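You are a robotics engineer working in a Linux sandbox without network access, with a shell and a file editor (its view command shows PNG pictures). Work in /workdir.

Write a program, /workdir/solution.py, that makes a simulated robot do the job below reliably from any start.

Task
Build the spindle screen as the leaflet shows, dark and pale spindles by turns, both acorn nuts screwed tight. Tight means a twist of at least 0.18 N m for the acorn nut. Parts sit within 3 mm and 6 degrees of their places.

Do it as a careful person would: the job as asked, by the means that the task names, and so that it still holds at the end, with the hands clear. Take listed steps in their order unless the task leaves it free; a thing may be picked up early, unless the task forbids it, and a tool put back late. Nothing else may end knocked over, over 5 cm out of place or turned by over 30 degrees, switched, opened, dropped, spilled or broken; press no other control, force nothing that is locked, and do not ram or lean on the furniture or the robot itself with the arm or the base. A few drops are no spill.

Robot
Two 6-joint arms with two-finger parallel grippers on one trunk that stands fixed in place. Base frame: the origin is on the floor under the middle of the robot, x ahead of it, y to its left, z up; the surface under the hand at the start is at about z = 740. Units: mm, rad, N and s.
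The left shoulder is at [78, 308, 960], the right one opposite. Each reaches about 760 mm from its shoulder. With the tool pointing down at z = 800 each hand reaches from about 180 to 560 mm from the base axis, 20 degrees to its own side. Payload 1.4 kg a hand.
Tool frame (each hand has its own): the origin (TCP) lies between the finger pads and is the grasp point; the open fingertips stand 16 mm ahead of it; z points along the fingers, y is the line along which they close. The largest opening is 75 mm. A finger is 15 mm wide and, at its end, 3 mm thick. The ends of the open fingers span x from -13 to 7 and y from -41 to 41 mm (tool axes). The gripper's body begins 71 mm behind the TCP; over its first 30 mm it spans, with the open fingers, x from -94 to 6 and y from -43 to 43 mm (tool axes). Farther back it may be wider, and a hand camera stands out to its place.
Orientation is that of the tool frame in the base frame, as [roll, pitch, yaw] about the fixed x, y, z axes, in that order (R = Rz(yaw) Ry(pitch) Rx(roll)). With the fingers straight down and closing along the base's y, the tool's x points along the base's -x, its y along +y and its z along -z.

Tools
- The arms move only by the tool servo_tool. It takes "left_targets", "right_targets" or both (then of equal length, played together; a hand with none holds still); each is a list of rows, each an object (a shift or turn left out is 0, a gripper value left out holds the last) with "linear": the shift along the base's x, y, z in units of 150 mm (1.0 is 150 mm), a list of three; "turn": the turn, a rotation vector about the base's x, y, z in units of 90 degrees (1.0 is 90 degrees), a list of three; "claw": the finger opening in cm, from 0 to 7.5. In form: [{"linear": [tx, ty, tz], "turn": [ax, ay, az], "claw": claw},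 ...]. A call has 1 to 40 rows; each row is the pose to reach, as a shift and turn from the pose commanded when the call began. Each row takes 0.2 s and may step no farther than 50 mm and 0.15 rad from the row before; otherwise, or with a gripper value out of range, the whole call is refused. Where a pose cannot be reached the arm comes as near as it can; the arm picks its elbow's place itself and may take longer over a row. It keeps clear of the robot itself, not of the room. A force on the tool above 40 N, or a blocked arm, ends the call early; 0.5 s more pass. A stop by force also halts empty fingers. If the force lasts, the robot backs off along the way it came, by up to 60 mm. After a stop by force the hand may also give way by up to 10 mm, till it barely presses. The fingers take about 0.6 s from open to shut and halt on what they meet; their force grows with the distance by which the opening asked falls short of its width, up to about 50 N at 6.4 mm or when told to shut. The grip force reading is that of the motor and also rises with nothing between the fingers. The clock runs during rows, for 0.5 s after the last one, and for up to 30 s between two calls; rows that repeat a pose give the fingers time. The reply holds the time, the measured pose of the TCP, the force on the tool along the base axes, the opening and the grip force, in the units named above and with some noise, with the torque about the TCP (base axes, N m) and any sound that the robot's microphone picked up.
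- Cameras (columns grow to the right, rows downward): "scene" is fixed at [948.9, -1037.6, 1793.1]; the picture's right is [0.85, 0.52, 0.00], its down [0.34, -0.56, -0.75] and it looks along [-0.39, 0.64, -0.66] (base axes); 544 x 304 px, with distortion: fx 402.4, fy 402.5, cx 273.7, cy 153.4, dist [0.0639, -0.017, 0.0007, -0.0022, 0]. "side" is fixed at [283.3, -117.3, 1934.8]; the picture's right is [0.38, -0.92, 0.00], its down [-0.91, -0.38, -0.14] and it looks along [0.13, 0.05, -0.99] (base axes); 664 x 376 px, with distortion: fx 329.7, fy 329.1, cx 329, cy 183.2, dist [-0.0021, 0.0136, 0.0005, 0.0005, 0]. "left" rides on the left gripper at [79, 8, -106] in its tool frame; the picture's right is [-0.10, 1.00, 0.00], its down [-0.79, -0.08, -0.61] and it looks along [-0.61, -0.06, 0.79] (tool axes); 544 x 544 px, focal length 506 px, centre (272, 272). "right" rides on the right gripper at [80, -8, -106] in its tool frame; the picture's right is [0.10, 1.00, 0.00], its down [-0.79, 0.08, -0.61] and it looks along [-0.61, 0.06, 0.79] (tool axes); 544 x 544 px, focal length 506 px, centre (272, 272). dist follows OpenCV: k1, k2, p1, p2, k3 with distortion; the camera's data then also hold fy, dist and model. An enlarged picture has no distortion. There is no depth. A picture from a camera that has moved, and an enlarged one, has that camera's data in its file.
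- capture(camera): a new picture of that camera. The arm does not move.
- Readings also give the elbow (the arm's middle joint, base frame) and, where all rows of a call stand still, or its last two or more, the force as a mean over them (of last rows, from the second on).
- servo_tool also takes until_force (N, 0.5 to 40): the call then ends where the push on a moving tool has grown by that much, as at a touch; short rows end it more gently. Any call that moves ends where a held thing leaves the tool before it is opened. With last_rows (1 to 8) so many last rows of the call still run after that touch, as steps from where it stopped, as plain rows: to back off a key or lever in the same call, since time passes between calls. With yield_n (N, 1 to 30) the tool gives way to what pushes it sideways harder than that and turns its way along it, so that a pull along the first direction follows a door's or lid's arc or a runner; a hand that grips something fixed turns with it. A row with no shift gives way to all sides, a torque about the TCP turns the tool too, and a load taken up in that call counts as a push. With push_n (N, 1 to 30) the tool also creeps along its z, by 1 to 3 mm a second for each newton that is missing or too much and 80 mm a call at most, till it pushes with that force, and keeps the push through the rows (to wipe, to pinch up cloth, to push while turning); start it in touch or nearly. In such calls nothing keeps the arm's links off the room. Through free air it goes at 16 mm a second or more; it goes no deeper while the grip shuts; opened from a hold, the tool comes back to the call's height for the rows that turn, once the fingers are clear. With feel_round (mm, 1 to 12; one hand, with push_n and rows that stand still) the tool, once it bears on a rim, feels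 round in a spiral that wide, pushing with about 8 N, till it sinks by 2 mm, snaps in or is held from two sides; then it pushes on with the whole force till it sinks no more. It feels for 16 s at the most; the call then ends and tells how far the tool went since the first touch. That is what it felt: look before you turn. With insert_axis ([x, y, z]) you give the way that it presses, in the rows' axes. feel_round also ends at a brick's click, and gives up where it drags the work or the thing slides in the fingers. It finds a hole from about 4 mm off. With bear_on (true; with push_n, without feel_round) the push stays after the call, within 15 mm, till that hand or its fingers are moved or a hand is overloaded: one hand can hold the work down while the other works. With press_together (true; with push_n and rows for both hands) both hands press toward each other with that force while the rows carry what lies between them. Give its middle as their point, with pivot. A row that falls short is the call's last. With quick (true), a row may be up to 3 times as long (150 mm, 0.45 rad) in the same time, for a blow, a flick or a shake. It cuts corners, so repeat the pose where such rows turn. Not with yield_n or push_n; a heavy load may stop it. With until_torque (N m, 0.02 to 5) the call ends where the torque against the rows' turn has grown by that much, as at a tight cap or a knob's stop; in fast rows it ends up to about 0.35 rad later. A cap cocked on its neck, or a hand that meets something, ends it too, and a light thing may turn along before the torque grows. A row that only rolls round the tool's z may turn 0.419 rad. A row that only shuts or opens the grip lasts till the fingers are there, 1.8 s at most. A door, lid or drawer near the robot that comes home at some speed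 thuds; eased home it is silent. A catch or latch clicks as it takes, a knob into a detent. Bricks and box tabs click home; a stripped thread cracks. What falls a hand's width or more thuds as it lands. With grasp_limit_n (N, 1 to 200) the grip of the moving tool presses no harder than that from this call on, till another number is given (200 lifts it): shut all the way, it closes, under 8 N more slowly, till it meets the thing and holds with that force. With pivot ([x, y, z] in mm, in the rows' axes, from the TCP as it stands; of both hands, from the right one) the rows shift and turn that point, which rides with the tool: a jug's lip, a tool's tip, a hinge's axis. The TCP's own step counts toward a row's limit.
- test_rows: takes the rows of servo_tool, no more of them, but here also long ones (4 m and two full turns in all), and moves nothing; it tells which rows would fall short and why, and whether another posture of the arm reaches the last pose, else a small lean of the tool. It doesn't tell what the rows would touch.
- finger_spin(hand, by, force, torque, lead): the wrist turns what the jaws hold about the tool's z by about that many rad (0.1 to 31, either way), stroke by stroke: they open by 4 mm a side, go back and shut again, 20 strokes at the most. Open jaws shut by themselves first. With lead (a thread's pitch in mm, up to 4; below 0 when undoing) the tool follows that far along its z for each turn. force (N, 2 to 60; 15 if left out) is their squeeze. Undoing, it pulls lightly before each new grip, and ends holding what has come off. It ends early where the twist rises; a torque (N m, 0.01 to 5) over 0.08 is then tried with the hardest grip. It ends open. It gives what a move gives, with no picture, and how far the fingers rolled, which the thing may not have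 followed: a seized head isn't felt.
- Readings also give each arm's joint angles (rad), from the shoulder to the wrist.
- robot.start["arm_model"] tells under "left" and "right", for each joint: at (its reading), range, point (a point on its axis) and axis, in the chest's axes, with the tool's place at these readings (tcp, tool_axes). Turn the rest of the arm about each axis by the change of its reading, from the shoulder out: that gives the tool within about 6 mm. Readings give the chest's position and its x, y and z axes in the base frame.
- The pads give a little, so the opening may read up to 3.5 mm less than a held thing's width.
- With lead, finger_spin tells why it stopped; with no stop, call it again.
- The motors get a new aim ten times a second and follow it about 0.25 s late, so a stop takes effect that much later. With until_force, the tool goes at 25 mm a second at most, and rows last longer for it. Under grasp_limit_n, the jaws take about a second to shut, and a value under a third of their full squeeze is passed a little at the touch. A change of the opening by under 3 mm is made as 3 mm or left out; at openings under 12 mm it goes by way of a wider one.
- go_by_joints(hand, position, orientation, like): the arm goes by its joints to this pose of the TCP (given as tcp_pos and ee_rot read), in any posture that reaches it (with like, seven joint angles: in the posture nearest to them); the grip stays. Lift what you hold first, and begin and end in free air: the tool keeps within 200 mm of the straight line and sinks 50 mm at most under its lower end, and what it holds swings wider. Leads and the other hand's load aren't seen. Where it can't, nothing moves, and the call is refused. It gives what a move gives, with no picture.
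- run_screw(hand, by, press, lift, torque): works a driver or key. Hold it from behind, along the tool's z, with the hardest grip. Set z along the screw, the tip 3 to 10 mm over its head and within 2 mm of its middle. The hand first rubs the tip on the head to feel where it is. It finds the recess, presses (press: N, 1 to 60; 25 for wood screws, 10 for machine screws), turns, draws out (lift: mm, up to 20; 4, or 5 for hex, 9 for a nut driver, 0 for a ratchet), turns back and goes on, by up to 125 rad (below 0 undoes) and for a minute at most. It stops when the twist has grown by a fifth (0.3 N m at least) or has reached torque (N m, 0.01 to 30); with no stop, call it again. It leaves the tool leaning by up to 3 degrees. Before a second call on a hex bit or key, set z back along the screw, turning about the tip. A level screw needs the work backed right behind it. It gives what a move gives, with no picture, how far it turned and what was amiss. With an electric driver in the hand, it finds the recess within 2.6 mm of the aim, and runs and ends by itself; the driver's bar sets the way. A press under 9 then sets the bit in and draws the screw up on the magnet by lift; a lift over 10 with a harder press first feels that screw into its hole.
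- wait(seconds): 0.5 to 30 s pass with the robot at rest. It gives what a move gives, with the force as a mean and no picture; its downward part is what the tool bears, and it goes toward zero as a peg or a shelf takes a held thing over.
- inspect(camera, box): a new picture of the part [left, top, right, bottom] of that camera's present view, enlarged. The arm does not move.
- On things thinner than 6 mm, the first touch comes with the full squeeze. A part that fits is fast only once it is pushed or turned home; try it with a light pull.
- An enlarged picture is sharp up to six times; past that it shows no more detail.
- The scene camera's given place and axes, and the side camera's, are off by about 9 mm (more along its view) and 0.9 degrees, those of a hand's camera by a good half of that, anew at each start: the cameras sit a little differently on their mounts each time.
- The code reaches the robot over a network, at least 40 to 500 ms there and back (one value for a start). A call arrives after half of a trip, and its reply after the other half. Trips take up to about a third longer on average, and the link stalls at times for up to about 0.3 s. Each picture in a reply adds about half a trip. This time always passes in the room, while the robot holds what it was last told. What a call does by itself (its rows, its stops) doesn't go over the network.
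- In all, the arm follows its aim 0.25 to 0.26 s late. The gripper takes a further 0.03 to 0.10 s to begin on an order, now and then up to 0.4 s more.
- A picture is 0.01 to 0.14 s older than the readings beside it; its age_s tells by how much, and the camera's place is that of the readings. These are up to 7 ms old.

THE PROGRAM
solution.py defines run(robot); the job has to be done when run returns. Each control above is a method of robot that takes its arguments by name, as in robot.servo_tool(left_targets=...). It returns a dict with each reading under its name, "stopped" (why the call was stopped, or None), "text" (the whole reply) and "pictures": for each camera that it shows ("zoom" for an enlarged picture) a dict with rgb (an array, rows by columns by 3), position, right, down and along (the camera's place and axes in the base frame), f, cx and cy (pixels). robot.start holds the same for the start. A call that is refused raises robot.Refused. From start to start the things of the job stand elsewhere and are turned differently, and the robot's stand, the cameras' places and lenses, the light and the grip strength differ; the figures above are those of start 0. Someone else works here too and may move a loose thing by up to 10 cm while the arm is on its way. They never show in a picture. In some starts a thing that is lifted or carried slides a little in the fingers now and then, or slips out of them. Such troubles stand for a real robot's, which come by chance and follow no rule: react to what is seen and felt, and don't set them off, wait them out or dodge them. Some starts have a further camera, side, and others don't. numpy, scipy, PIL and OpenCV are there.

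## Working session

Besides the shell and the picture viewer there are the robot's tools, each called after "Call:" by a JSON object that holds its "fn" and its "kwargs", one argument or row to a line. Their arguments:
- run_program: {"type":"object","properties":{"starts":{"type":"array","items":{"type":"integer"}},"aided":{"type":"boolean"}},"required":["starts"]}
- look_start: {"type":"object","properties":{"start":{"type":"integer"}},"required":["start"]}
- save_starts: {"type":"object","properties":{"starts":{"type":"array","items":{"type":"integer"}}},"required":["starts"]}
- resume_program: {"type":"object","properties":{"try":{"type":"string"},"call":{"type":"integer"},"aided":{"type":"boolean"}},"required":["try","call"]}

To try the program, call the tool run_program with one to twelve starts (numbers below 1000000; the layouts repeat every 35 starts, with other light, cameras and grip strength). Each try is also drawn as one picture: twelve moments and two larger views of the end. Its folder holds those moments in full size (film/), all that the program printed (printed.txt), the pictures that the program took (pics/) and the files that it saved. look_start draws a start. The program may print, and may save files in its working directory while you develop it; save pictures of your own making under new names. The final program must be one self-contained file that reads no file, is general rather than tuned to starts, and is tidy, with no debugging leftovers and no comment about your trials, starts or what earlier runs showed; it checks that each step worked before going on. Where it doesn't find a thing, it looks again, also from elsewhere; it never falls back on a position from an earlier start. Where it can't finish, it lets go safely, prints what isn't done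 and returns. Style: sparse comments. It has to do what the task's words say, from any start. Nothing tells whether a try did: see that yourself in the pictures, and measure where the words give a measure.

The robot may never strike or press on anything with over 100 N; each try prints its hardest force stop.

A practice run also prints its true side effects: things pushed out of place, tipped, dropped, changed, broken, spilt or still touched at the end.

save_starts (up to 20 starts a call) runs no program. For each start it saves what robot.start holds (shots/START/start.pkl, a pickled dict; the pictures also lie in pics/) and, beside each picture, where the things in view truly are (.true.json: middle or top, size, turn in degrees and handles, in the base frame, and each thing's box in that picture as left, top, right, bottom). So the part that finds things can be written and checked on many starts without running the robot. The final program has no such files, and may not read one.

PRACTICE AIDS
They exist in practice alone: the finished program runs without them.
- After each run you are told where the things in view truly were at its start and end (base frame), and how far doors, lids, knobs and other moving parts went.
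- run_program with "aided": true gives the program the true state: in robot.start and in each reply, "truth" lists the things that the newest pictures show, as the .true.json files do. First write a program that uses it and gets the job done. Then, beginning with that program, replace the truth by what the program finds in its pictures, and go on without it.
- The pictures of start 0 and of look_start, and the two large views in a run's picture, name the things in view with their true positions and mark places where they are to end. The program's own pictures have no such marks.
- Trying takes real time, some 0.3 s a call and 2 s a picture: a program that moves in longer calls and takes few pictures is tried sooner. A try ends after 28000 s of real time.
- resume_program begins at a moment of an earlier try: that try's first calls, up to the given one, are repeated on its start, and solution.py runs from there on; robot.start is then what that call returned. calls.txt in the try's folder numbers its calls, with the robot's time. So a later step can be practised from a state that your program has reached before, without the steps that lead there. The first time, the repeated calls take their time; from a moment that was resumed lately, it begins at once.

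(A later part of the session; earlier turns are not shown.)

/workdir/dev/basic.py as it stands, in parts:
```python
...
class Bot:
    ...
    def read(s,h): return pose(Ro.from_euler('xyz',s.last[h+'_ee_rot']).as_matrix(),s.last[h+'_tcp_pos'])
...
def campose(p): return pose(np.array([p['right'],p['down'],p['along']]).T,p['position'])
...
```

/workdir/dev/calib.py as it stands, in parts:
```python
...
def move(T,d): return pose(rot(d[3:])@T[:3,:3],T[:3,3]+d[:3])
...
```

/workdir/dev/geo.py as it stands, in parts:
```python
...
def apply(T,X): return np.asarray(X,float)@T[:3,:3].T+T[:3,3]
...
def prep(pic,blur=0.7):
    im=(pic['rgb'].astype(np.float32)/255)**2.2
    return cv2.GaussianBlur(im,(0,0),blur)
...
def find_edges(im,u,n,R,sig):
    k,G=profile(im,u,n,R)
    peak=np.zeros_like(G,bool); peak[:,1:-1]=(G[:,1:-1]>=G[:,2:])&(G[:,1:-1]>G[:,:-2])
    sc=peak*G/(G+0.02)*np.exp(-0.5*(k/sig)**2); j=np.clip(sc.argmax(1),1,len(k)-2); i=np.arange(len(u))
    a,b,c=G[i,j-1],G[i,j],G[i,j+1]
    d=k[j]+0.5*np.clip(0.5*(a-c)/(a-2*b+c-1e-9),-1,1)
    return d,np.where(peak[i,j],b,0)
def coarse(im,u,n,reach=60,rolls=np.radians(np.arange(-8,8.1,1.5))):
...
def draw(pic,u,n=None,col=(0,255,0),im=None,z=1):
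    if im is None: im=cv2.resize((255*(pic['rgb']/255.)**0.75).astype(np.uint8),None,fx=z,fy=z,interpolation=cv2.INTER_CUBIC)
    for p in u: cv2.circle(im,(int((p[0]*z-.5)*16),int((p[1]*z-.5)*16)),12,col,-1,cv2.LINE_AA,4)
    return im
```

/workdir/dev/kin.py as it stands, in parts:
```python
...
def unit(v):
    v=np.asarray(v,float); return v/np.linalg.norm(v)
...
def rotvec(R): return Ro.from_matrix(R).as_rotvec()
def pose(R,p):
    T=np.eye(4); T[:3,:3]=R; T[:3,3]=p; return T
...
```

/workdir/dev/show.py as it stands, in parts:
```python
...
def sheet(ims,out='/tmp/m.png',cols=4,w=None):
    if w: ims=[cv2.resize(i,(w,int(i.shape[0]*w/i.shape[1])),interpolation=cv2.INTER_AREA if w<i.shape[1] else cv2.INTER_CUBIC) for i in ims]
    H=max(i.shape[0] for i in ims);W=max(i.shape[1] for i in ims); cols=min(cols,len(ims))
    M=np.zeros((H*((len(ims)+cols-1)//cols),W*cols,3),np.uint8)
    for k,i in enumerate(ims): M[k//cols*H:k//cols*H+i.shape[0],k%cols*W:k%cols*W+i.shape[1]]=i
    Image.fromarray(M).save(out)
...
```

```bash
cd /workdir; cat > /tmp/a.py <<'E'
import sys; sys.path.insert(0,'/workdir/dev')
from calib import *
np.set_printoptions(linewidth=200,suppress=True,precision=2)
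ims=[]
for st in (12,3,9,19):
  start=pickle.load(open(f'/workdir/runs/006_start{st}/start.pkl','rb')); D=pickle.load(open(f'/tmp/cams{st}.pkl','rb'))
  for h in('left','right'):
    k=Kin(start,h); rows=[]
    for nm,cam,state,cmd,T0,T in D:
        if cam!=h: continue
        Tr=pose(Ro.from_euler('xyz',state[h+'_ee_rot']).as_matrix(),state[h+'_tcp_pos'])
        C=inv(Tr)@T0
        q=np.array(state[h+'_joint angles'])[J]; F,Jc,P=k.fk(q,True); qc,_=k.ik(cmd[h],q)
        Tt=T@inv(C); e=np.r_[Tt[:3,3]-Tr[:3,3],rotvec(Tt[:3,:3]@Tr[:3,:3].T)]
        A=Jc[3:].T; 
        tau=sum(m*np.array([np.cross(c-P[j],[0,0,-1])@A[j]*(j<=jj) for j in range(6)]) for m,c,jj in((1.2,(P[1]+P[2])/2,1),(1.2,(P[2]+P[3])/2,2),(0.4,P[4],3),(1.0,apply(F,[-45,0,-100]),5)))*0.00981
        M=np.zeros((6,6)); M[:3,:3]=M[3:,3:]=F[:3,:3]
        rows.append((nm,e,Jc,M,tau,qc-q,q))
    W=np.array([1,1,1,200,200,200.])
    for mode in range(4):
        def design(r): return np.hstack([r[2],r[3],r[2][:,1:5]*r[4][1:5],r[2]*(r[6]-[0,.6,1.7,1,1.57,0])]+([r[2]*(r[6]-[0,.6,1.7,1,1.57,0])**2] if mode>0 else [])+([r[2]*np.tanh(r[5]/0.002)] if mode>1 else [])+([np.eye(6)] if mode>2 else []))
        A=np.array([design(r)*W[:,None] for r in rows]); y=np.array([r[1]*W for r in rows]); w=np.ones(len(rows))
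        pr=np.r_[[1/.05]*6,[1/5.]*3,[1/.01]*3,[1/.02]*22,[1/5.]*3,[1/.01]*3][:A.shape[2]]*0.5
        for _ in range(5):
            x=np.linalg.lstsq(np.vstack([(A*w[:,None,None]).reshape(-1,A.shape[2]),np.diag(pr)]),np.r_[(y*w[:,None]).ravel(),0*pr],rcond=None)[0]
            res=y-A@x; w=1/np.sqrt(1+(res**2).sum(1)/4)
        print(st,h[0],mode,'res',np.median(abs(res),0)*1.5, *(['dq',np.degrees(x[:6]),'cam',x[6:9],np.degrees(x[9:12]),'\n      tau',np.degrees(x[12:16]),'lin',np.degrees(x[16:22]),'sq',np.degrees(x[22:28]),'bl',np.degrees(x[28:34])] if mode==2 else []))
E
python3 /tmp/a.py
```

```text
12 l 0 res [0.98 0.96 0.71 1.48 0.51 1.98]
12 l 1 res [1.01 0.96 0.71 1.25 0.44 1.21]
12 l 2 res [1.05 1.45 0.69 0.79 0.75 1.14] dq [-0.48  1.41 -2.61  1.73  0.01  0.26] cam [ 3.49  1.71 -2.94] [-0.3   0.05 -0.03] 
      tau [ 0.01  0.14  2.02 -0.89] lin [-1.43 -0.46  0.39  2.39  1.35 -0.51] sq [ 0.97  0.13  0.22 -0.83 -0.34  0.94] bl [-0.13 -0.06 -0.07 -0.12 -0.31  0.18]
12 l 3 res [0.32 0.54 0.39 0.16 0.27 0.34]
12 r 0 res [0.94 1.17 1.31 0.97 0.71 0.85]
12 r 1 res [0.73 1.09 1.35 0.99 0.53 0.87]
12 r 2 res [0.74 1.14 1.17 1.03 0.55 0.7 ] dq [ 0.21  1.24 -1.17  1.8   0.55  0.3 ] cam [ 0.84  3.66 -1.24] [-0.02 -0.3  -0.02] 
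      tau [-0.04  0.02  0.68 -0.59] lin [-0.88 -0.84 -0.67  0.31  0.64 -0.56] sq [ 0.03 -0.28  1.   -1.62  0.21  0.06] bl [ 0.01 -0.04  0.09 -0.04 -0.12  0.06]
12 r 3 res [0.52 0.53 0.82 0.24 0.29 0.52]
3 l 0 res [0.88 1.35 0.35 0.67 0.45 1.61]
3 l 1 res [0.7  1.19 0.41 0.67 0.41 1.32]
3 l 2 res [0.79 1.19 0.44 0.63 0.54 1.82] dq [-0.41 -1.54  2.9  -2.93 -0.44  0.77] cam [-0.92 -2.23 -1.89] [ 0.25 -0.64 -0.01] 
      tau [ 0.   -0.26  1.51  0.13] lin [ 1.42  0.55 -0.55  0.62 -0.19  1.01] sq [ 0.43 -0.65  0.29 -0.02 -0.39 -0.12] bl [-0.05 -0.12 -0.06 -0.08 -0.07 -0.23]
3 l 3 res [0.31 0.4  0.28 0.13 0.14 0.32]
3 r 0 res [0.81 0.74 0.48 0.51 0.38 0.59]
3 r 1 res [0.69 0.78 0.48 0.55 0.36 0.57]
3 r 2 res [0.48 0.49 0.44 0.46 0.38 0.28] dq [ 0.06  1.1  -2.75  0.95  0.37  0.63] cam [ 0.62  0.55 -8.62] [-0.29 -0.73  0.02] 
      tau [-0.05  0.36  0.63  0.21] lin [-0.21  0.48 -0.09  0.48 -0.4  -0.22] sq [-0.03  0.15  0.19 -0.32  0.01  0.12] bl [-0.12 -0.05 -0.04 -0.06 -0.1   0.03]
3 r 3 res [0.42 0.42 0.36 0.12 0.15 0.28]
9 l 0 res [1.25 1.95 1.2  1.15 0.83 2.41]
9 l 1 res [1.12 2.   1.18 1.59 0.77 2.45]
9 l 2 res [1.24 2.21 1.2  1.22 1.08 2.74] dq [ 0.23  3.34 -4.33  3.77  0.87  1.42] cam [-2.66  5.36 -5.7 ] [ 0.13  0.14 -0.11] 
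      tau [ 0.01  0.16  1.3  -0.61] lin [-2.08 -0.91  0.53  1.43  1.29 -0.52] sq [ 0.14  0.28  0.06 -1.46 -0.73 -0.29] bl [-0.01 -0.07  0.02 -0.04 -0.21  0.13]
9 l 3 res [0.31 0.53 0.49 0.21 0.32 0.28]
9 r 0 res [0.92 1.35 0.6  0.48 0.35 1.34]
9 r 1 res [0.62 1.25 0.61 0.51 0.47 1.01]
9 r 2 res [0.58 1.12 0.43 0.49 0.4  1.1 ] dq [-0.04  2.28 -2.36  2.56  0.11  2.08] cam [-3.1  -4.51 -0.51] [ 0.75 -0.41  0.13] 
      tau [-0.06  0.02  1.32  0.18] lin [-1.26 -0.24  0.21  1.   -0.58 -0.87] sq [ 0.19  0.43  0.37 -1.78 -1.01 -0.38] bl [-0.09 -0.04  0.02 -0.05 -0.18  0.1 ]
9 r 3 res [0.24 0.47 0.27 0.09 0.18 0.32]
19 l 0 res [0.82 1.16 0.82 1.42 0.48 1.22]
19 l 1 res [0.65 0.98 0.79 1.49 0.54 1.  ]
19 l 2 res [0.81 1.06 0.87 0.87 0.73 0.93] dq [ 0.5   1.97 -2.13  1.89  1.29 -0.26] cam [-1.61  0.98 -4.1 ] [-0.2  -0.63  0.  ] 
      tau [-0.04  0.18  0.28 -0.73] lin [-1.05 -0.24 -0.15  0.57  1.01 -0.71] sq [ 0.2   0.12  0.83 -0.83 -0.51  0.29] bl [-0.05 -0.05 -0.02 -0.01 -0.29  0.1 ]
19 l 3 res [0.44 0.56 0.61 0.2  0.22 0.41]
19 r 0 res [1.04 2.51 1.05 1.44 0.71 2.69]
19 r 1 res [1.02 2.53 0.78 1.4  0.7  2.67]
19 r 2 res [0.67 1.72 0.64 1.36 0.68 2.5 ] dq [-0.07  3.11 -3.66  2.5  -0.35 -1.79] cam [ 3.13 -3.73 -2.35] [ 0.11 -0.09 -0.03] 
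      tau [-0.12  0.35  0.4  -0.94] lin [-1.63 -0.77 -0.    0.43  1.46 -0.42] sq [ 0.06 -0.52  0.2  -0.61  0.13  0.06] bl [-0.17 -0.06  0.05  0.09 -0.27 -0.19]
19 r 3 res [0.44 0.81 0.45 0.31 0.27 0.41]
```

```bash
cd /workdir; python3 - <<'E'
s=open('/tmp/a.py').read()
i=s.index("    for mode in range(4)")
s=s[:i]+'''    def base(r):
        p=k.fk(r[6])[:3,3]-k.pt[0]; B=np.eye(6); B[:3,3:]=np.cross(np.eye(3),p).T; return B
    F=dict(q=(lambda r:r[2],[.05]*6),cam=(lambda r:r[3],[5]*3+[.01]*3),base=(base,[10]*3+[.03]*3),w=(lambda r:np.eye(6),[10]*3+[.03]*3),tau=(lambda r:r[2][:,1:5]*r[4][1:5],[.01]*4),bl=(lambda r:r[2]*np.tanh(r[5]/0.002),[.005]*6),lin=(lambda r:r[2]*(r[6]-[0,.6,1.7,1,1.57,0]),[.02]*6),wt=(lambda r:np.eye(6)[:,:3],[10]*3))
    for keys in ('q cam base','q cam w','q cam base tau','q cam base tau bl','q cam base tau bl lin'):
        keys=keys.split()
        A=np.array([np.hstack([F[n][0](r) for n in keys])*W[:,None] for r in rows]); y=np.array([r[1]*W for r in rows]); w=np.ones(len(rows))
        pr=0.5/np.concatenate([F[n][1] for n in keys])
        for _ in range(5):
            x=np.linalg.lstsq(np.vstack([(A*w[:,None,None]).reshape(-1,A.shape[2]),np.diag(pr)]),np.r_[(y*w[:,None]).ravel(),0*pr],rcond=None)[0]
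            res=y-A@x; w=1/np.sqrt(1+(res**2).sum(1)/4)
        o='';i=0
        for n in keys:
            v=x[i:i+len(F[n][1])]; i+=len(v); o+=' %s%s'%(n,np.where(np.array(F[n][1])<1,np.degrees(v),v).round(1 if n in('q','cam','base') else 2))
        print(st,h[0],len(keys),np.median(abs(res),0)*1.5,o if len(keys)==5 else '')
'''
open('/tmp/a.py','w').write(s)
E
python3 /tmp/a.py
```

```text
12 l 3 [0.58 0.65 0.23 0.32 0.31 0.48] 
12 l 3 [0.58 0.65 0.51 0.24 0.42 0.48] 
12 l 4 [0.58 0.77 0.26 0.26 0.29 0.43] 
12 l 5 [0.35 0.55 0.32 0.2  0.31 0.44]  q[ 0.   0.3 -0.2  2.  -0.3  1.2] cam[ 4.2  1.4 -5.6 -0.2  0.1 -0.1] base[13.2  2.2 -1.3  0.  -1.1 -0. ] tau[0.04 0.22 0.29 0.48] bl[-0.1  -0.05 -0.06 -0.06 -0.03  0.01]
12 l 6 [0.39 0.53 0.2  0.17 0.28 0.38] 
12 r 3 [0.49 0.62 0.32 0.32 0.31 0.52] 
12 r 3 [0.68 0.57 1.51 0.41 0.3  0.53] 
12 r 4 [0.42 0.56 0.22 0.2  0.33 0.54] 
12 r 5 [0.41 0.62 0.21 0.14 0.18 0.56]  q[0.1 0.2 0.4 1.5 0.2 0.5] cam[ 1.3  5.2 -1.8 -0.1  0.  -0. ] base[ 8.8 -2.1 -1.8 -0.2 -1.   0. ] tau[0.05 0.04 0.39 0.34] bl[-0.04 -0.06 -0.03 -0.05 -0.09  0.01]
12 r 6 [0.37 0.62 0.22 0.13 0.2  0.4 ] 
3 l 3 [0.24 0.47 0.28 0.29 0.25 0.44] 
3 l 3 [0.32 0.47 0.5  0.35 0.24 0.39] 
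3 l 4 [0.23 0.43 0.16 0.18 0.18 0.42] 
3 l 5 [0.28 0.38 0.16 0.1  0.19 0.36]  q[-0.2 -0.2  0.6 -3.3 -0.7  0.4] cam[-2.3 -0.8 -1.9  0.3 -0.3 -0. ] base[-11.4   1.4   3.2   0.1  -0.3   0.1] tau[ 0.03 -0.02  0.23  0.29] bl[-0.04 -0.03 -0.01 -0.01 -0.07 -0.04]
3 l 6 [0.25 0.38 0.15 0.1  0.21 0.35] 
3 r 3 [0.52 0.77 0.3  0.31 0.31 0.59] 
3 r 3 [0.53 0.75 0.44 0.32 0.3  0.6 ] 
3 r 4 [0.51 0.73 0.37 0.32 0.31 0.59] 
3 r 5 [0.34 0.52 0.31 0.13 0.14 0.38]  q[0.  0.2 0.1 1.1 0.2 0.7] cam[  0.6   1.  -10.9  -0.1  -0.4   0. ] base[ 2.9 -0.7 -4.6  0.1 -0.6  0. ] tau[ 0.03 -0.1   0.38  0.41] bl[-0.1  -0.04 -0.04 -0.03 -0.08  0.01]
3 r 6 [0.35 0.44 0.34 0.14 0.14 0.35] 
9 l 3 [0.44 0.68 0.35 0.47 0.59 0.48] 
9 l 3 [0.5  0.72 0.74 0.76 0.53 0.44] 
9 l 4 [0.48 0.76 0.39 0.42 0.36 0.47] 
9 l 5 [0.49 0.57 0.22 0.17 0.52 0.33]  q[0.2 0.3 0.4 3.5 0.5 2.1] cam[-2.6  3.2 -4.1  0.   0.1 -0.1] base[19.8  1.4 -0.9  0.  -0.9 -0.1] tau[0.05 0.09 0.66 0.71] bl[-0.08 -0.07 -0.01 -0.03 -0.13 -0.04]
9 l 6 [0.47 0.57 0.16 0.18 0.43 0.27] 
9 r 3 [0.28 0.52 0.35 0.35 0.38 0.55] 
9 r 3 [0.32 0.52 0.57 0.28 0.28 0.48] 
9 r 4 [0.23 0.54 0.35 0.3  0.36 0.55] 
9 r 5 [0.29 0.48 0.25 0.14 0.22 0.51]  q[ 0.  -0.1 -1.2  2.5  0.1  2.4] cam[-2.2 -2.9 -1.8  0.6 -0.2  0.1] base[10.7 -1.6 -3.7 -0.  -0.4  0. ] tau[0.03 0.23 0.24 0.53] bl[-0.06 -0.05 -0.01 -0.01 -0.09 -0.04]
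9 r 6 [0.24 0.42 0.25 0.15 0.15 0.45] 
19 l 3 [0.37 0.5  0.4  0.41 0.49 0.49] 
19 l 3 [0.7  0.75 1.53 0.39 0.39 0.41] 
19 l 4 [0.42 0.47 0.39 0.21 0.24 0.44] 
19 l 5 [0.31 0.52 0.23 0.18 0.2  0.44]  q[ 0.1  0.6 -0.   2.4  1.  -0.2] cam[-0.2  1.  -2.1  0.1 -0.4 -0. ] base[10.4 -2.4 -3.1  0.  -1.3 -0. ] tau[0.05 0.03 0.56 0.47] bl[-0.03 -0.04 -0.01 -0.02 -0.1  -0.02]
19 l 6 [0.31 0.53 0.23 0.19 0.21 0.5 ] 
19 r 3 [0.4  0.94 0.34 0.3  0.39 0.53] 
19 r 3 [0.52 1.07 0.73 0.35 0.37 0.5 ] 
19 r 4 [0.39 0.93 0.32 0.31 0.39 0.52] 
19 r 5 [0.27 0.87 0.26 0.2  0.26 0.51]  q[-0.3  0.3 -0.1  2.3 -0.9 -1.4] cam[ 4.5 -2.6 -1.1  0.1  0.1 -0. ] base[15.5  1.2 -1.  -0.1 -1.  -0.1] tau[0.02 0.26 0.03 0.6 ] bl[-0.09 -0.04 -0.01 -0.03 -0.06 -0.02]
19 r 6 [0.26 0.87 0.27 0.22 0.27 0.36] 
```

```bash
cd /workdir
cat > /tmp/a.py <<'E'
import sys; sys.path.insert(0,'/workdir/dev')
from calib import *
L={p['name']:p for p in pickle.load(open('/workdir/runs/006_start9/log.pkl','rb'))}
ims=[]
for n in('fr55','fr17'):
    p=L[n]; print(p['state']['right_opening'])
    im=cv2.resize(lab(p['rgb'][170:],n,0.5),None,fx=1.8,fy=1.8,interpolation=cv2.INTER_CUBIC)
    for k in range(0,544,50):
        im[::6,int(k*1.8)]=255; cv2.putText(im,str(k),(int(k*1.8),40),0,.4,(255,0,0))
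        if k>170: im[int((k-170)*1.8),::6]=255; cv2.putText(im,str(k),(0,int((k-170)*1.8)),0,.4,(255,0,0))
    ims.append(im)
sheet(ims,cols=2)
E
python3 /tmp/a.py
```

```text
54.9
17.1
```

View /tmp/m.png

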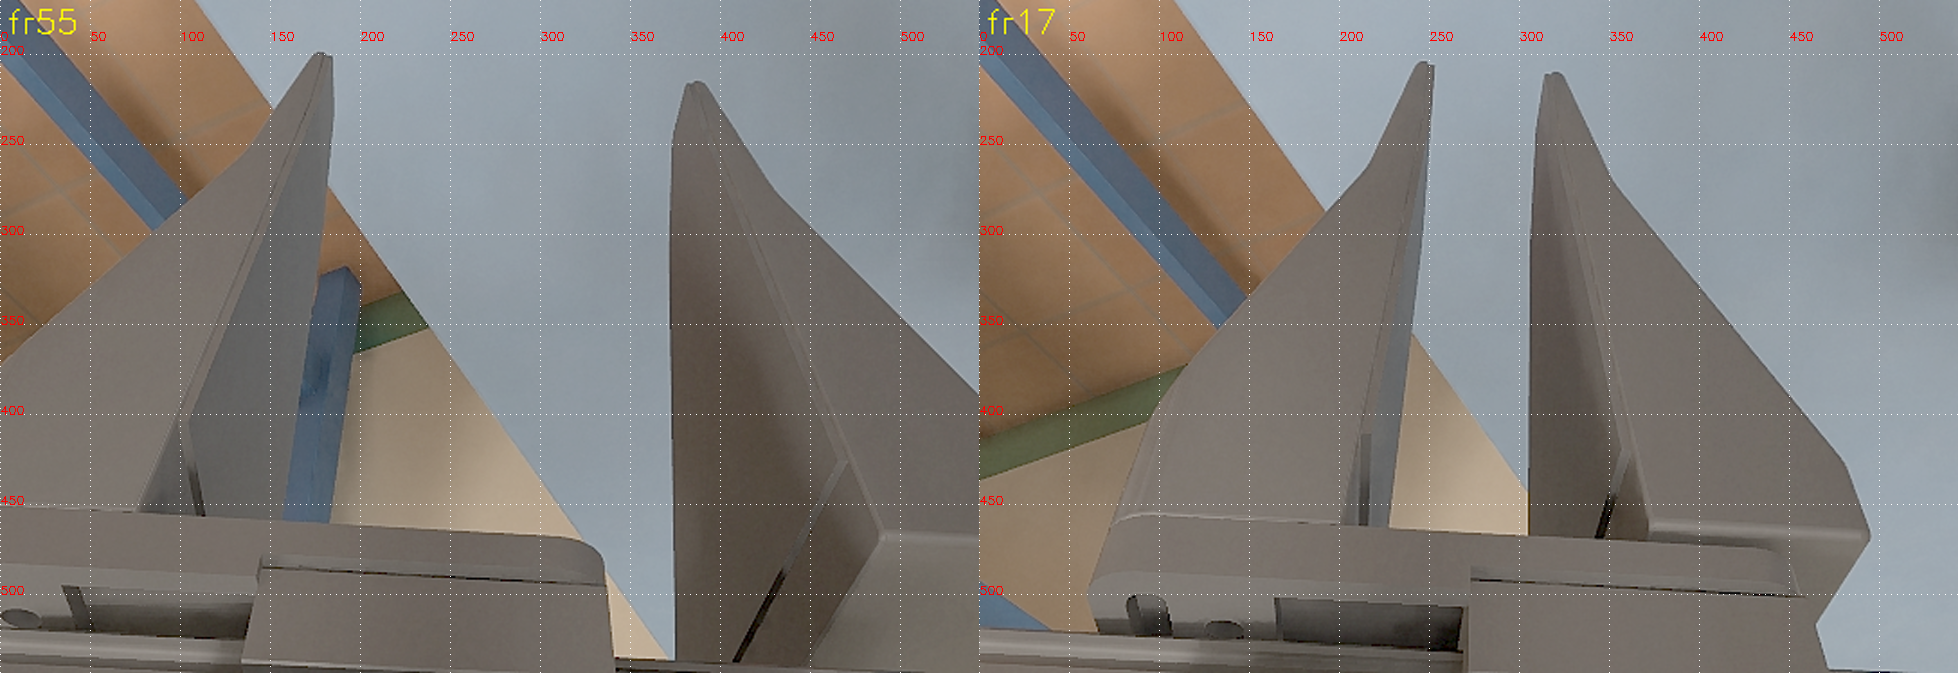

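```bash
cd /workdir; cat > /tmp/a.py <<'E'
import sys; sys.path.insert(0,'/workdir/dev')
from calib import *
from scipy.optimize import least_squares
np.set_printoptions(linewidth=200,suppress=True,precision=2)
def mount(p):
    h=p['cam']; s=p['state']; return inv(pose(Ro.from_euler('xyz',s[h+'_ee_rot']).as_matrix(),s[h+'_tcp_pos']))@campose(p)
def pr(Tc,p,X): C=apply(inv(Tc),X); return C[...,:2]/C[...,2:]*p['f']+[p['cx'],p['cy']]
L={p['name']:p for p in pickle.load(open('/workdir/runs/006_start9/log.pkl','rb'))}
obs={0:[(1,55,382.5,216.5),(1,17,315.5,211.5),(-1,55,184,201),(-1,17,252.5,206)],1:[(1,55,391,216),(1,17,323,210.5),(-1,55,176,199.5),(-1,17,244,204.5)],2:[(1,55,432,278),(1,17,353,271),(-1,55,136,256),(-1,17,217,262)],3:[(1,17,481,426),(-1,17,92,405)],4:[(1,55,374,245),(1,17,310,238),(-1,55,185,229),(-1,17,250.5,234)]}
def res(x):
    Tc=move(mount(L['fr55']),x[:6]); V=x[6:].reshape(-1,3); r=[x[:3]/5,x[3:6]/.007,[(V[0,2]-16)*10,V[0,1]*10]]
    for k,o in obs.items():
        for sg,op,u,v in o: r.append(pr(Tc,L['fr55'],V[k]*[1,sg,1]+[0,sg*op/2,0])-[u,v])
    return np.concatenate(r)
s=least_squares(res,np.r_[np.zeros(6),[5,0,16,5,3,16,5,6,-5,5,25,-50,-8,0,10]]); print(s.x[:6],s.x[6:].reshape(-1,3),abs(s.fun).max())
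V=np.vstack([s.x[6:].reshape(-1,3),[[-4,0,16],[-55,0,-45]]])
# edges: outer 1-2, 2-3 ; tip 0-1 ; back 5-4, 4-6
E=[(1,2,.15,.85,6),(2,3,.1,.7,10),(0,1,.3,.7,2),(5,4,.3,.8,2),(4,6,.1,.9,12)]
pics=[]
for st in (12,3,9,19):
    for p in pickle.load(open(f'/workdir/runs/006_start{st}/log.pkl','rb')):
        if p['name'][0]=='f' and p['name'][2:]!='0': p['g']=2*(12,3,9,19).index(st)+(p['cam']=='left'); p['im']=prep(p); p['M']=mount(p); pics.append(p)
def pts(V,p,Tc):
    op=p['state'][p['cam']+'_opening']; U=[];N=[];K=[]
    for sg in(-1,1):
        W=V*[1,sg,1]+[0,sg*op/2,0]
        for i,(a,b,t0,t1,n) in enumerate(E):
            t=np.linspace(t0,t1,n)[:,None]; U.append(pr(Tc,p,W[a]+t*(W[b]-W[a]))); d=unit(np.diff(pr(Tc,p,W[[a,b]]),axis=0)[0]); N.append(np.tile([d[1],-d[0]],(n,1)))
            K+= [i<3 or op/2-sg*Tc[1,3]>6]*n
    U=np.vstack(U); return U,np.vstack(N),np.array(K)&(U[:,1]<430)&(U[:,0]>5)&(U[:,0]<539)
cams=np.zeros((8,6))
for g in range(8):
    for p in [p for p in pics if p['g']==g][1:2]*2:
        Tc=move(p['M'],cams[g]); U,N,K=pts(V,p,Tc); sc,v=coarse(p['im'],U[K],N[K],50,[0]); sh=(v-U[K]).mean(0)
        cams[g,:3]-=Tc[:3,:2]@sh*140/506
for sig in(8,6,4,3,2,1.5,1,1):
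    M=[]
    for p in pics:
        U,N,K=pts(V,p,move(p['M'],cams[p['g']])); d,sx=find_edges(p['im'],U,N,int(2*sig+1),sig); M.append((U+d[:,None]*N,N,np.sqrt(K*sx/(sx+.02)/(1+(d/.5/sig)**2))))
    V0=V.copy()
    def res(x):
        c=x[:48].reshape(8,6); V=x[48:].reshape(-1,3)
        r=[(c/[4,4,4,.007,.007,.007]).ravel()*.5,(V-V0).ravel()*.3,[(V[0,2]-16)*10,V[0,1]*10,(V[5,2]-16)*10,V[5,1]*10,V[0,0]-V[1,0],V[0,2]-V[1,2]]]
        for p,(Q,N,w) in zip(pics,M): r.append(((pts(V,p,move(p['M'],c[p['g']]))[0]-Q)*N).sum(1)*w)
        return np.concatenate(r)
    s=least_squares(res,np.r_[cams.ravel(),V.ravel()],max_nfev=4); cams=s.x[:48].reshape(8,6); V=s.x[48:].reshape(-1,3); print(sig,np.sqrt(np.mean(s.fun**2)))
print(V); print(np.c_[cams[:,:3],np.degrees(cams[:,3:])])
sheet([draw(p,(lambda U,N,K:U[K])(*pts(V,p,move(p['M'],cams[p['g']]))))[130:470] for p in pics[2::5][:6]],cols=3)
E
time python3 /tmp/a.py
```

```text
[ 0.   -2.76  1.49 -0.    0.    0.01] [[  9.14   0.04  16.  ]
 [  8.96   2.48  16.91]
 [  8.33   7.71  -9.46]
 [  7.08  25.51 -50.7 ]
 [ -1.26   0.17  17.78]] 1.3140496340973016
8 0.4563141615111877
6 0.37888738118022447
4 0.34132892974249085
3 0.319873936197509
2 0.28410509867870515
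1.5 0.25650061255261075
1 0.21347621460506683
1 0.21313616623548365
[[  6.19   0.    16.  ]
 [  6.65   2.74  16.94]
 [  6.64   7.65 -11.1 ]
 [  6.6   24.59 -51.69]
 [-17.03  -0.     2.18]
 [ -4.42   0.    16.  ]
 [-57.28   2.75 -42.03]]
[[ 2.83  4.69 -0.79 -0.09  0.17  0.22]
 [ 4.96  1.82 -4.3  -0.09  0.12  0.3 ]
 [ 2.15  0.   -7.78 -0.28 -0.18  0.05]
 [-1.56 -1.   -1.19  0.15 -0.16 -0.43]
 [-1.84 -0.95 -0.03  0.53 -0.03  0.84]
 [-2.55  4.11 -2.71  0.35  0.35  0.18]
 [ 5.49 -2.23  0.56  0.22  0.09 -0.1 ]
 [ 1.94  1.09 -0.07  0.01 -0.26 -0.21]]
real	0m40.397s
user	0m40.517s
sys	0m0.407s
```

View /tmp/m.png

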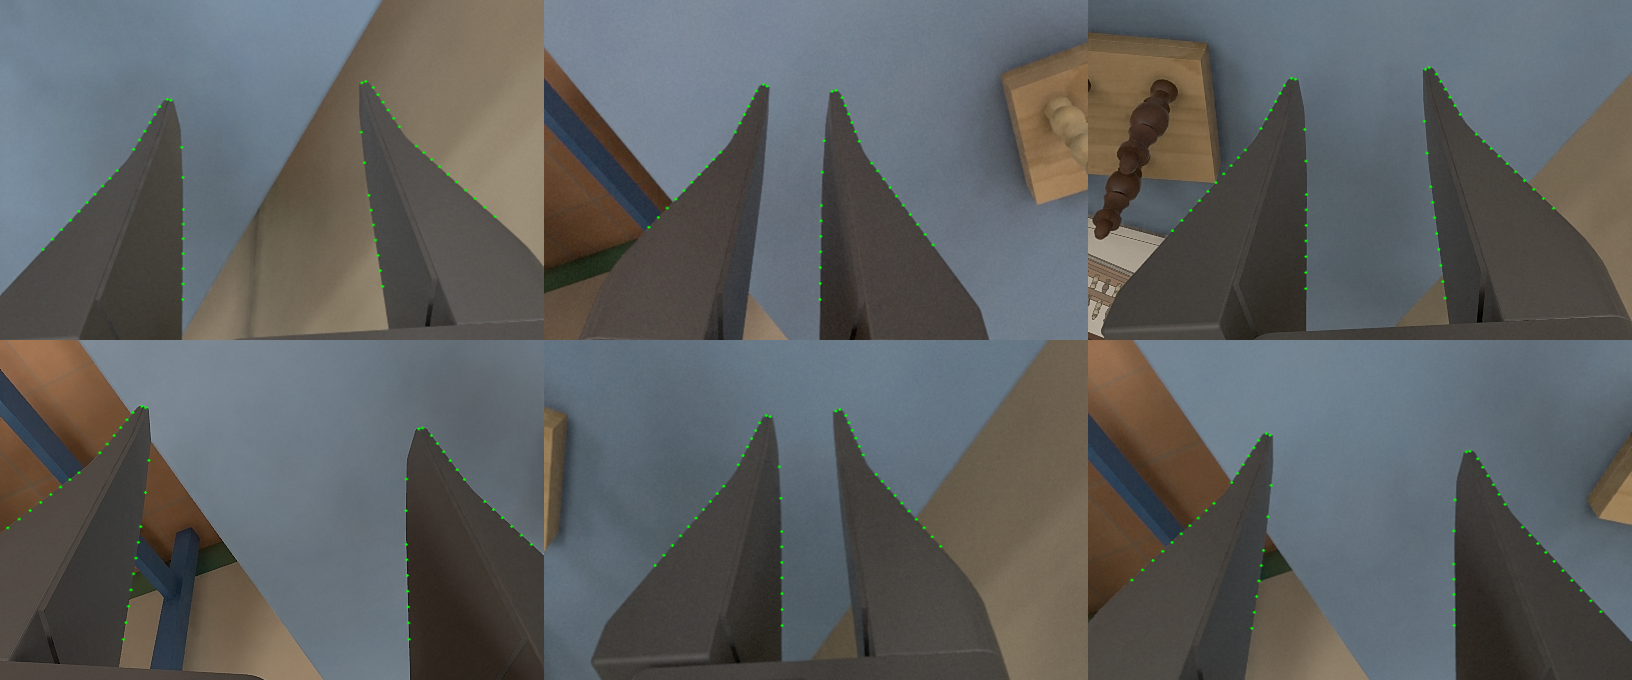

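```bash
cd /workdir
cat > /tmp/a.py <<'E'
import sys; sys.path.insert(0,'/workdir/dev')
from calib import *
np.set_printoptions(linewidth=200,suppress=True,precision=2)
for st in (12,3,9,19):
  start=pickle.load(open(f'/workdir/runs/006_start{st}/start.pkl','rb')); D=pickle.load(open(f'/tmp/cams{st}.pkl','rb'))
  for h in('left','right'):
    k=Kin(start,h); lag=[];tq=[];S=[];G=[]; prev=None
    for nm,cam,state,cmd,T0,T in D:
        if cam!=h: continue
        Tr=pose(Ro.from_euler('xyz',state[h+'_ee_rot']).as_matrix(),state[h+'_tcp_pos'])
        q,_=k.ik(Tr,np.array(state[h+'_joint angles'])[J]); F,Jc,P=k.fk(q,True); qc,_=k.ik(cmd[h],q)
        lag.append(np.degrees(qc-q)); tq.append(Jc.T@np.r_[np.array(state[h+'_wrist_force'])/1000,state[h+'_moment']])
        S.append(np.sign(q-k.ik(pose(0*F[:3,:3]+F[:3,:3],F[:3,3]),q)[0]) if prev is None else np.sign(q-prev)*(abs(q-prev)>0.03)); prev=q
    lag,tq,S=map(np.array,(lag,tq,S))
    out=[]
    for j in range(6):
        a=np.polyfit(tq[:,j],lag[:,j],1); r=np.std(np.polyval(a,tq[:,j])-lag[:,j])
        m=abs(S[:,j])>0; m[0]=0; m[12]=0; b=np.polyfit(S[m,j],lag[m,j],1); r2=np.std(np.polyval(b,S[m,j])-lag[m,j])
        out.append([*a,r,*b,r2])
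    out=np.array(out).T
    print(st,h[0],'deg/Nm',out[0],'c',out[1],'sd',out[2],'\n     b',out[3],'c',out[4],'sd',out[5])
E
python3 /tmp/a.py
```

```text
12 l deg/Nm [-0.06  0.27 -0.14  0.21  0.69 -3.42] c [ 0.03 -0.16  0.14 -0.04  0.03 -0.04] sd [0.14 0.2  0.22 0.46 0.33 0.37] 
     b [0.03 0.13 0.16 0.45 0.33 0.49] c [ 0.04 -0.09  0.09 -0.04 -0.05 -0.02] sd [0.17 0.21 0.25 0.3  0.13 0.17]
12 r deg/Nm [-0.13  0.36 -0.1   0.31  0.01 -1.96] c [ 0.01 -0.01 -0.1   0.01  0.09  0.1 ] sd [0.12 0.19 0.19 0.29 0.38 0.47] 
     b [0.05 0.21 0.15 0.4  0.39 0.58] c [-0.01  0.09 -0.14  0.11  0.01 -0.03] sd [0.11 0.16 0.19 0.2  0.17 0.16]
3 l deg/Nm [ 0.15  0.44 -0.18  0.24 -0.83 -2.79] c [-0.06 -0.05  0.06 -0.06 -0.12 -0.01] sd [0.14 0.27 0.23 0.36 0.37 0.52] 
     b [0.04 0.19 0.19 0.39 0.38 0.65] c [-0.1   0.1  -0.02  0.08 -0.08 -0.12] sd [0.14 0.23 0.21 0.29 0.11 0.19]
3 r deg/Nm [-0.14  0.45 -0.15  0.22 -0.86 -1.18] c [-0.03  0.02 -0.29  0.2   0.17 -0.02] sd [0.19 0.25 0.48 0.43 0.46 0.46] 
     b [0.07 0.17 0.24 0.46 0.5  0.46] c [-0.03  0.01 -0.18  0.08  0.11 -0.04] sd [0.22 0.31 0.44 0.25 0.21 0.23]
9 l deg/Nm [-0.13  0.28 -0.07  0.1   0.15 -2.87] c [ 0.01 -0.02 -0.03  0.53  0.17  0.11] sd [0.11 0.21 0.24 0.76 0.52 0.49] 
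     b [0.06 0.16 0.1  0.33 0.56 0.68] c [-0.01  0.01  0.    0.27  0.01 -0.03] sd [0.13 0.17 0.2  0.45 0.14 0.17]
9 r deg/Nm [ 0.01  0.19 -0.1   0.27 -1.49 -2.09] c [ 0.05  0.04 -0.08 -0.03  0.08  0.13] sd [0.12 0.2  0.18 0.27 0.51 0.6 ] 
     b [0.   0.15 0.11 0.34 0.56 0.7 ] c [ 0.04  0.08 -0.11  0.07 -0.01  0.05] sd [0.12 0.12 0.19 0.2  0.17 0.13]
19 l deg/Nm [ 0.15  0.19 -0.01  0.12 -2.04 -2.02] c [-0.    0.11 -0.19  0.07  0.01  0.07] sd [0.17 0.26 0.37 0.31 0.45 0.51] 
     b [0.03 0.13 0.02 0.11 0.52 0.57] c [-0.01  0.14 -0.16  0.25 -0.   -0.03] sd [0.2  0.23 0.33 0.26 0.14 0.22]
19 r deg/Nm [-0.23  0.19 -0.08  0.28 -1.   -2.  ] c [ 0.   -0.03 -0.17  0.25  0.04 -0.06] sd [0.22 0.35 0.56 0.51 0.41 0.54] 
     b [0.01 0.15 0.13 0.51 0.42 0.55] c [-0.05 -0.05 -0.17  0.27  0.08 -0.04] sd [0.25 0.34 0.62 0.44 0.1  0.29]
```

```bash
cd /workdir && ls . dev runs && wc -l dev/*.py solution.py
```

```text
.:
dev
pics
runs
shots
solution.py
start0
tools_mont.py

dev:
__pycache__
basic.py
calib.py
calib2.py
geo.py
kin.py
show.py

runs:
003_start4
004_start4
005_start12
005_start3
005_start4
006_start12
006_start19
006_start3
006_start9
   29 dev/basic.py
   53 dev/calib.py
   62 dev/calib2.py
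  137 dev/geo.py
   40 dev/kin.py
   13 dev/show.py
   43 solution.py
  377 total
```

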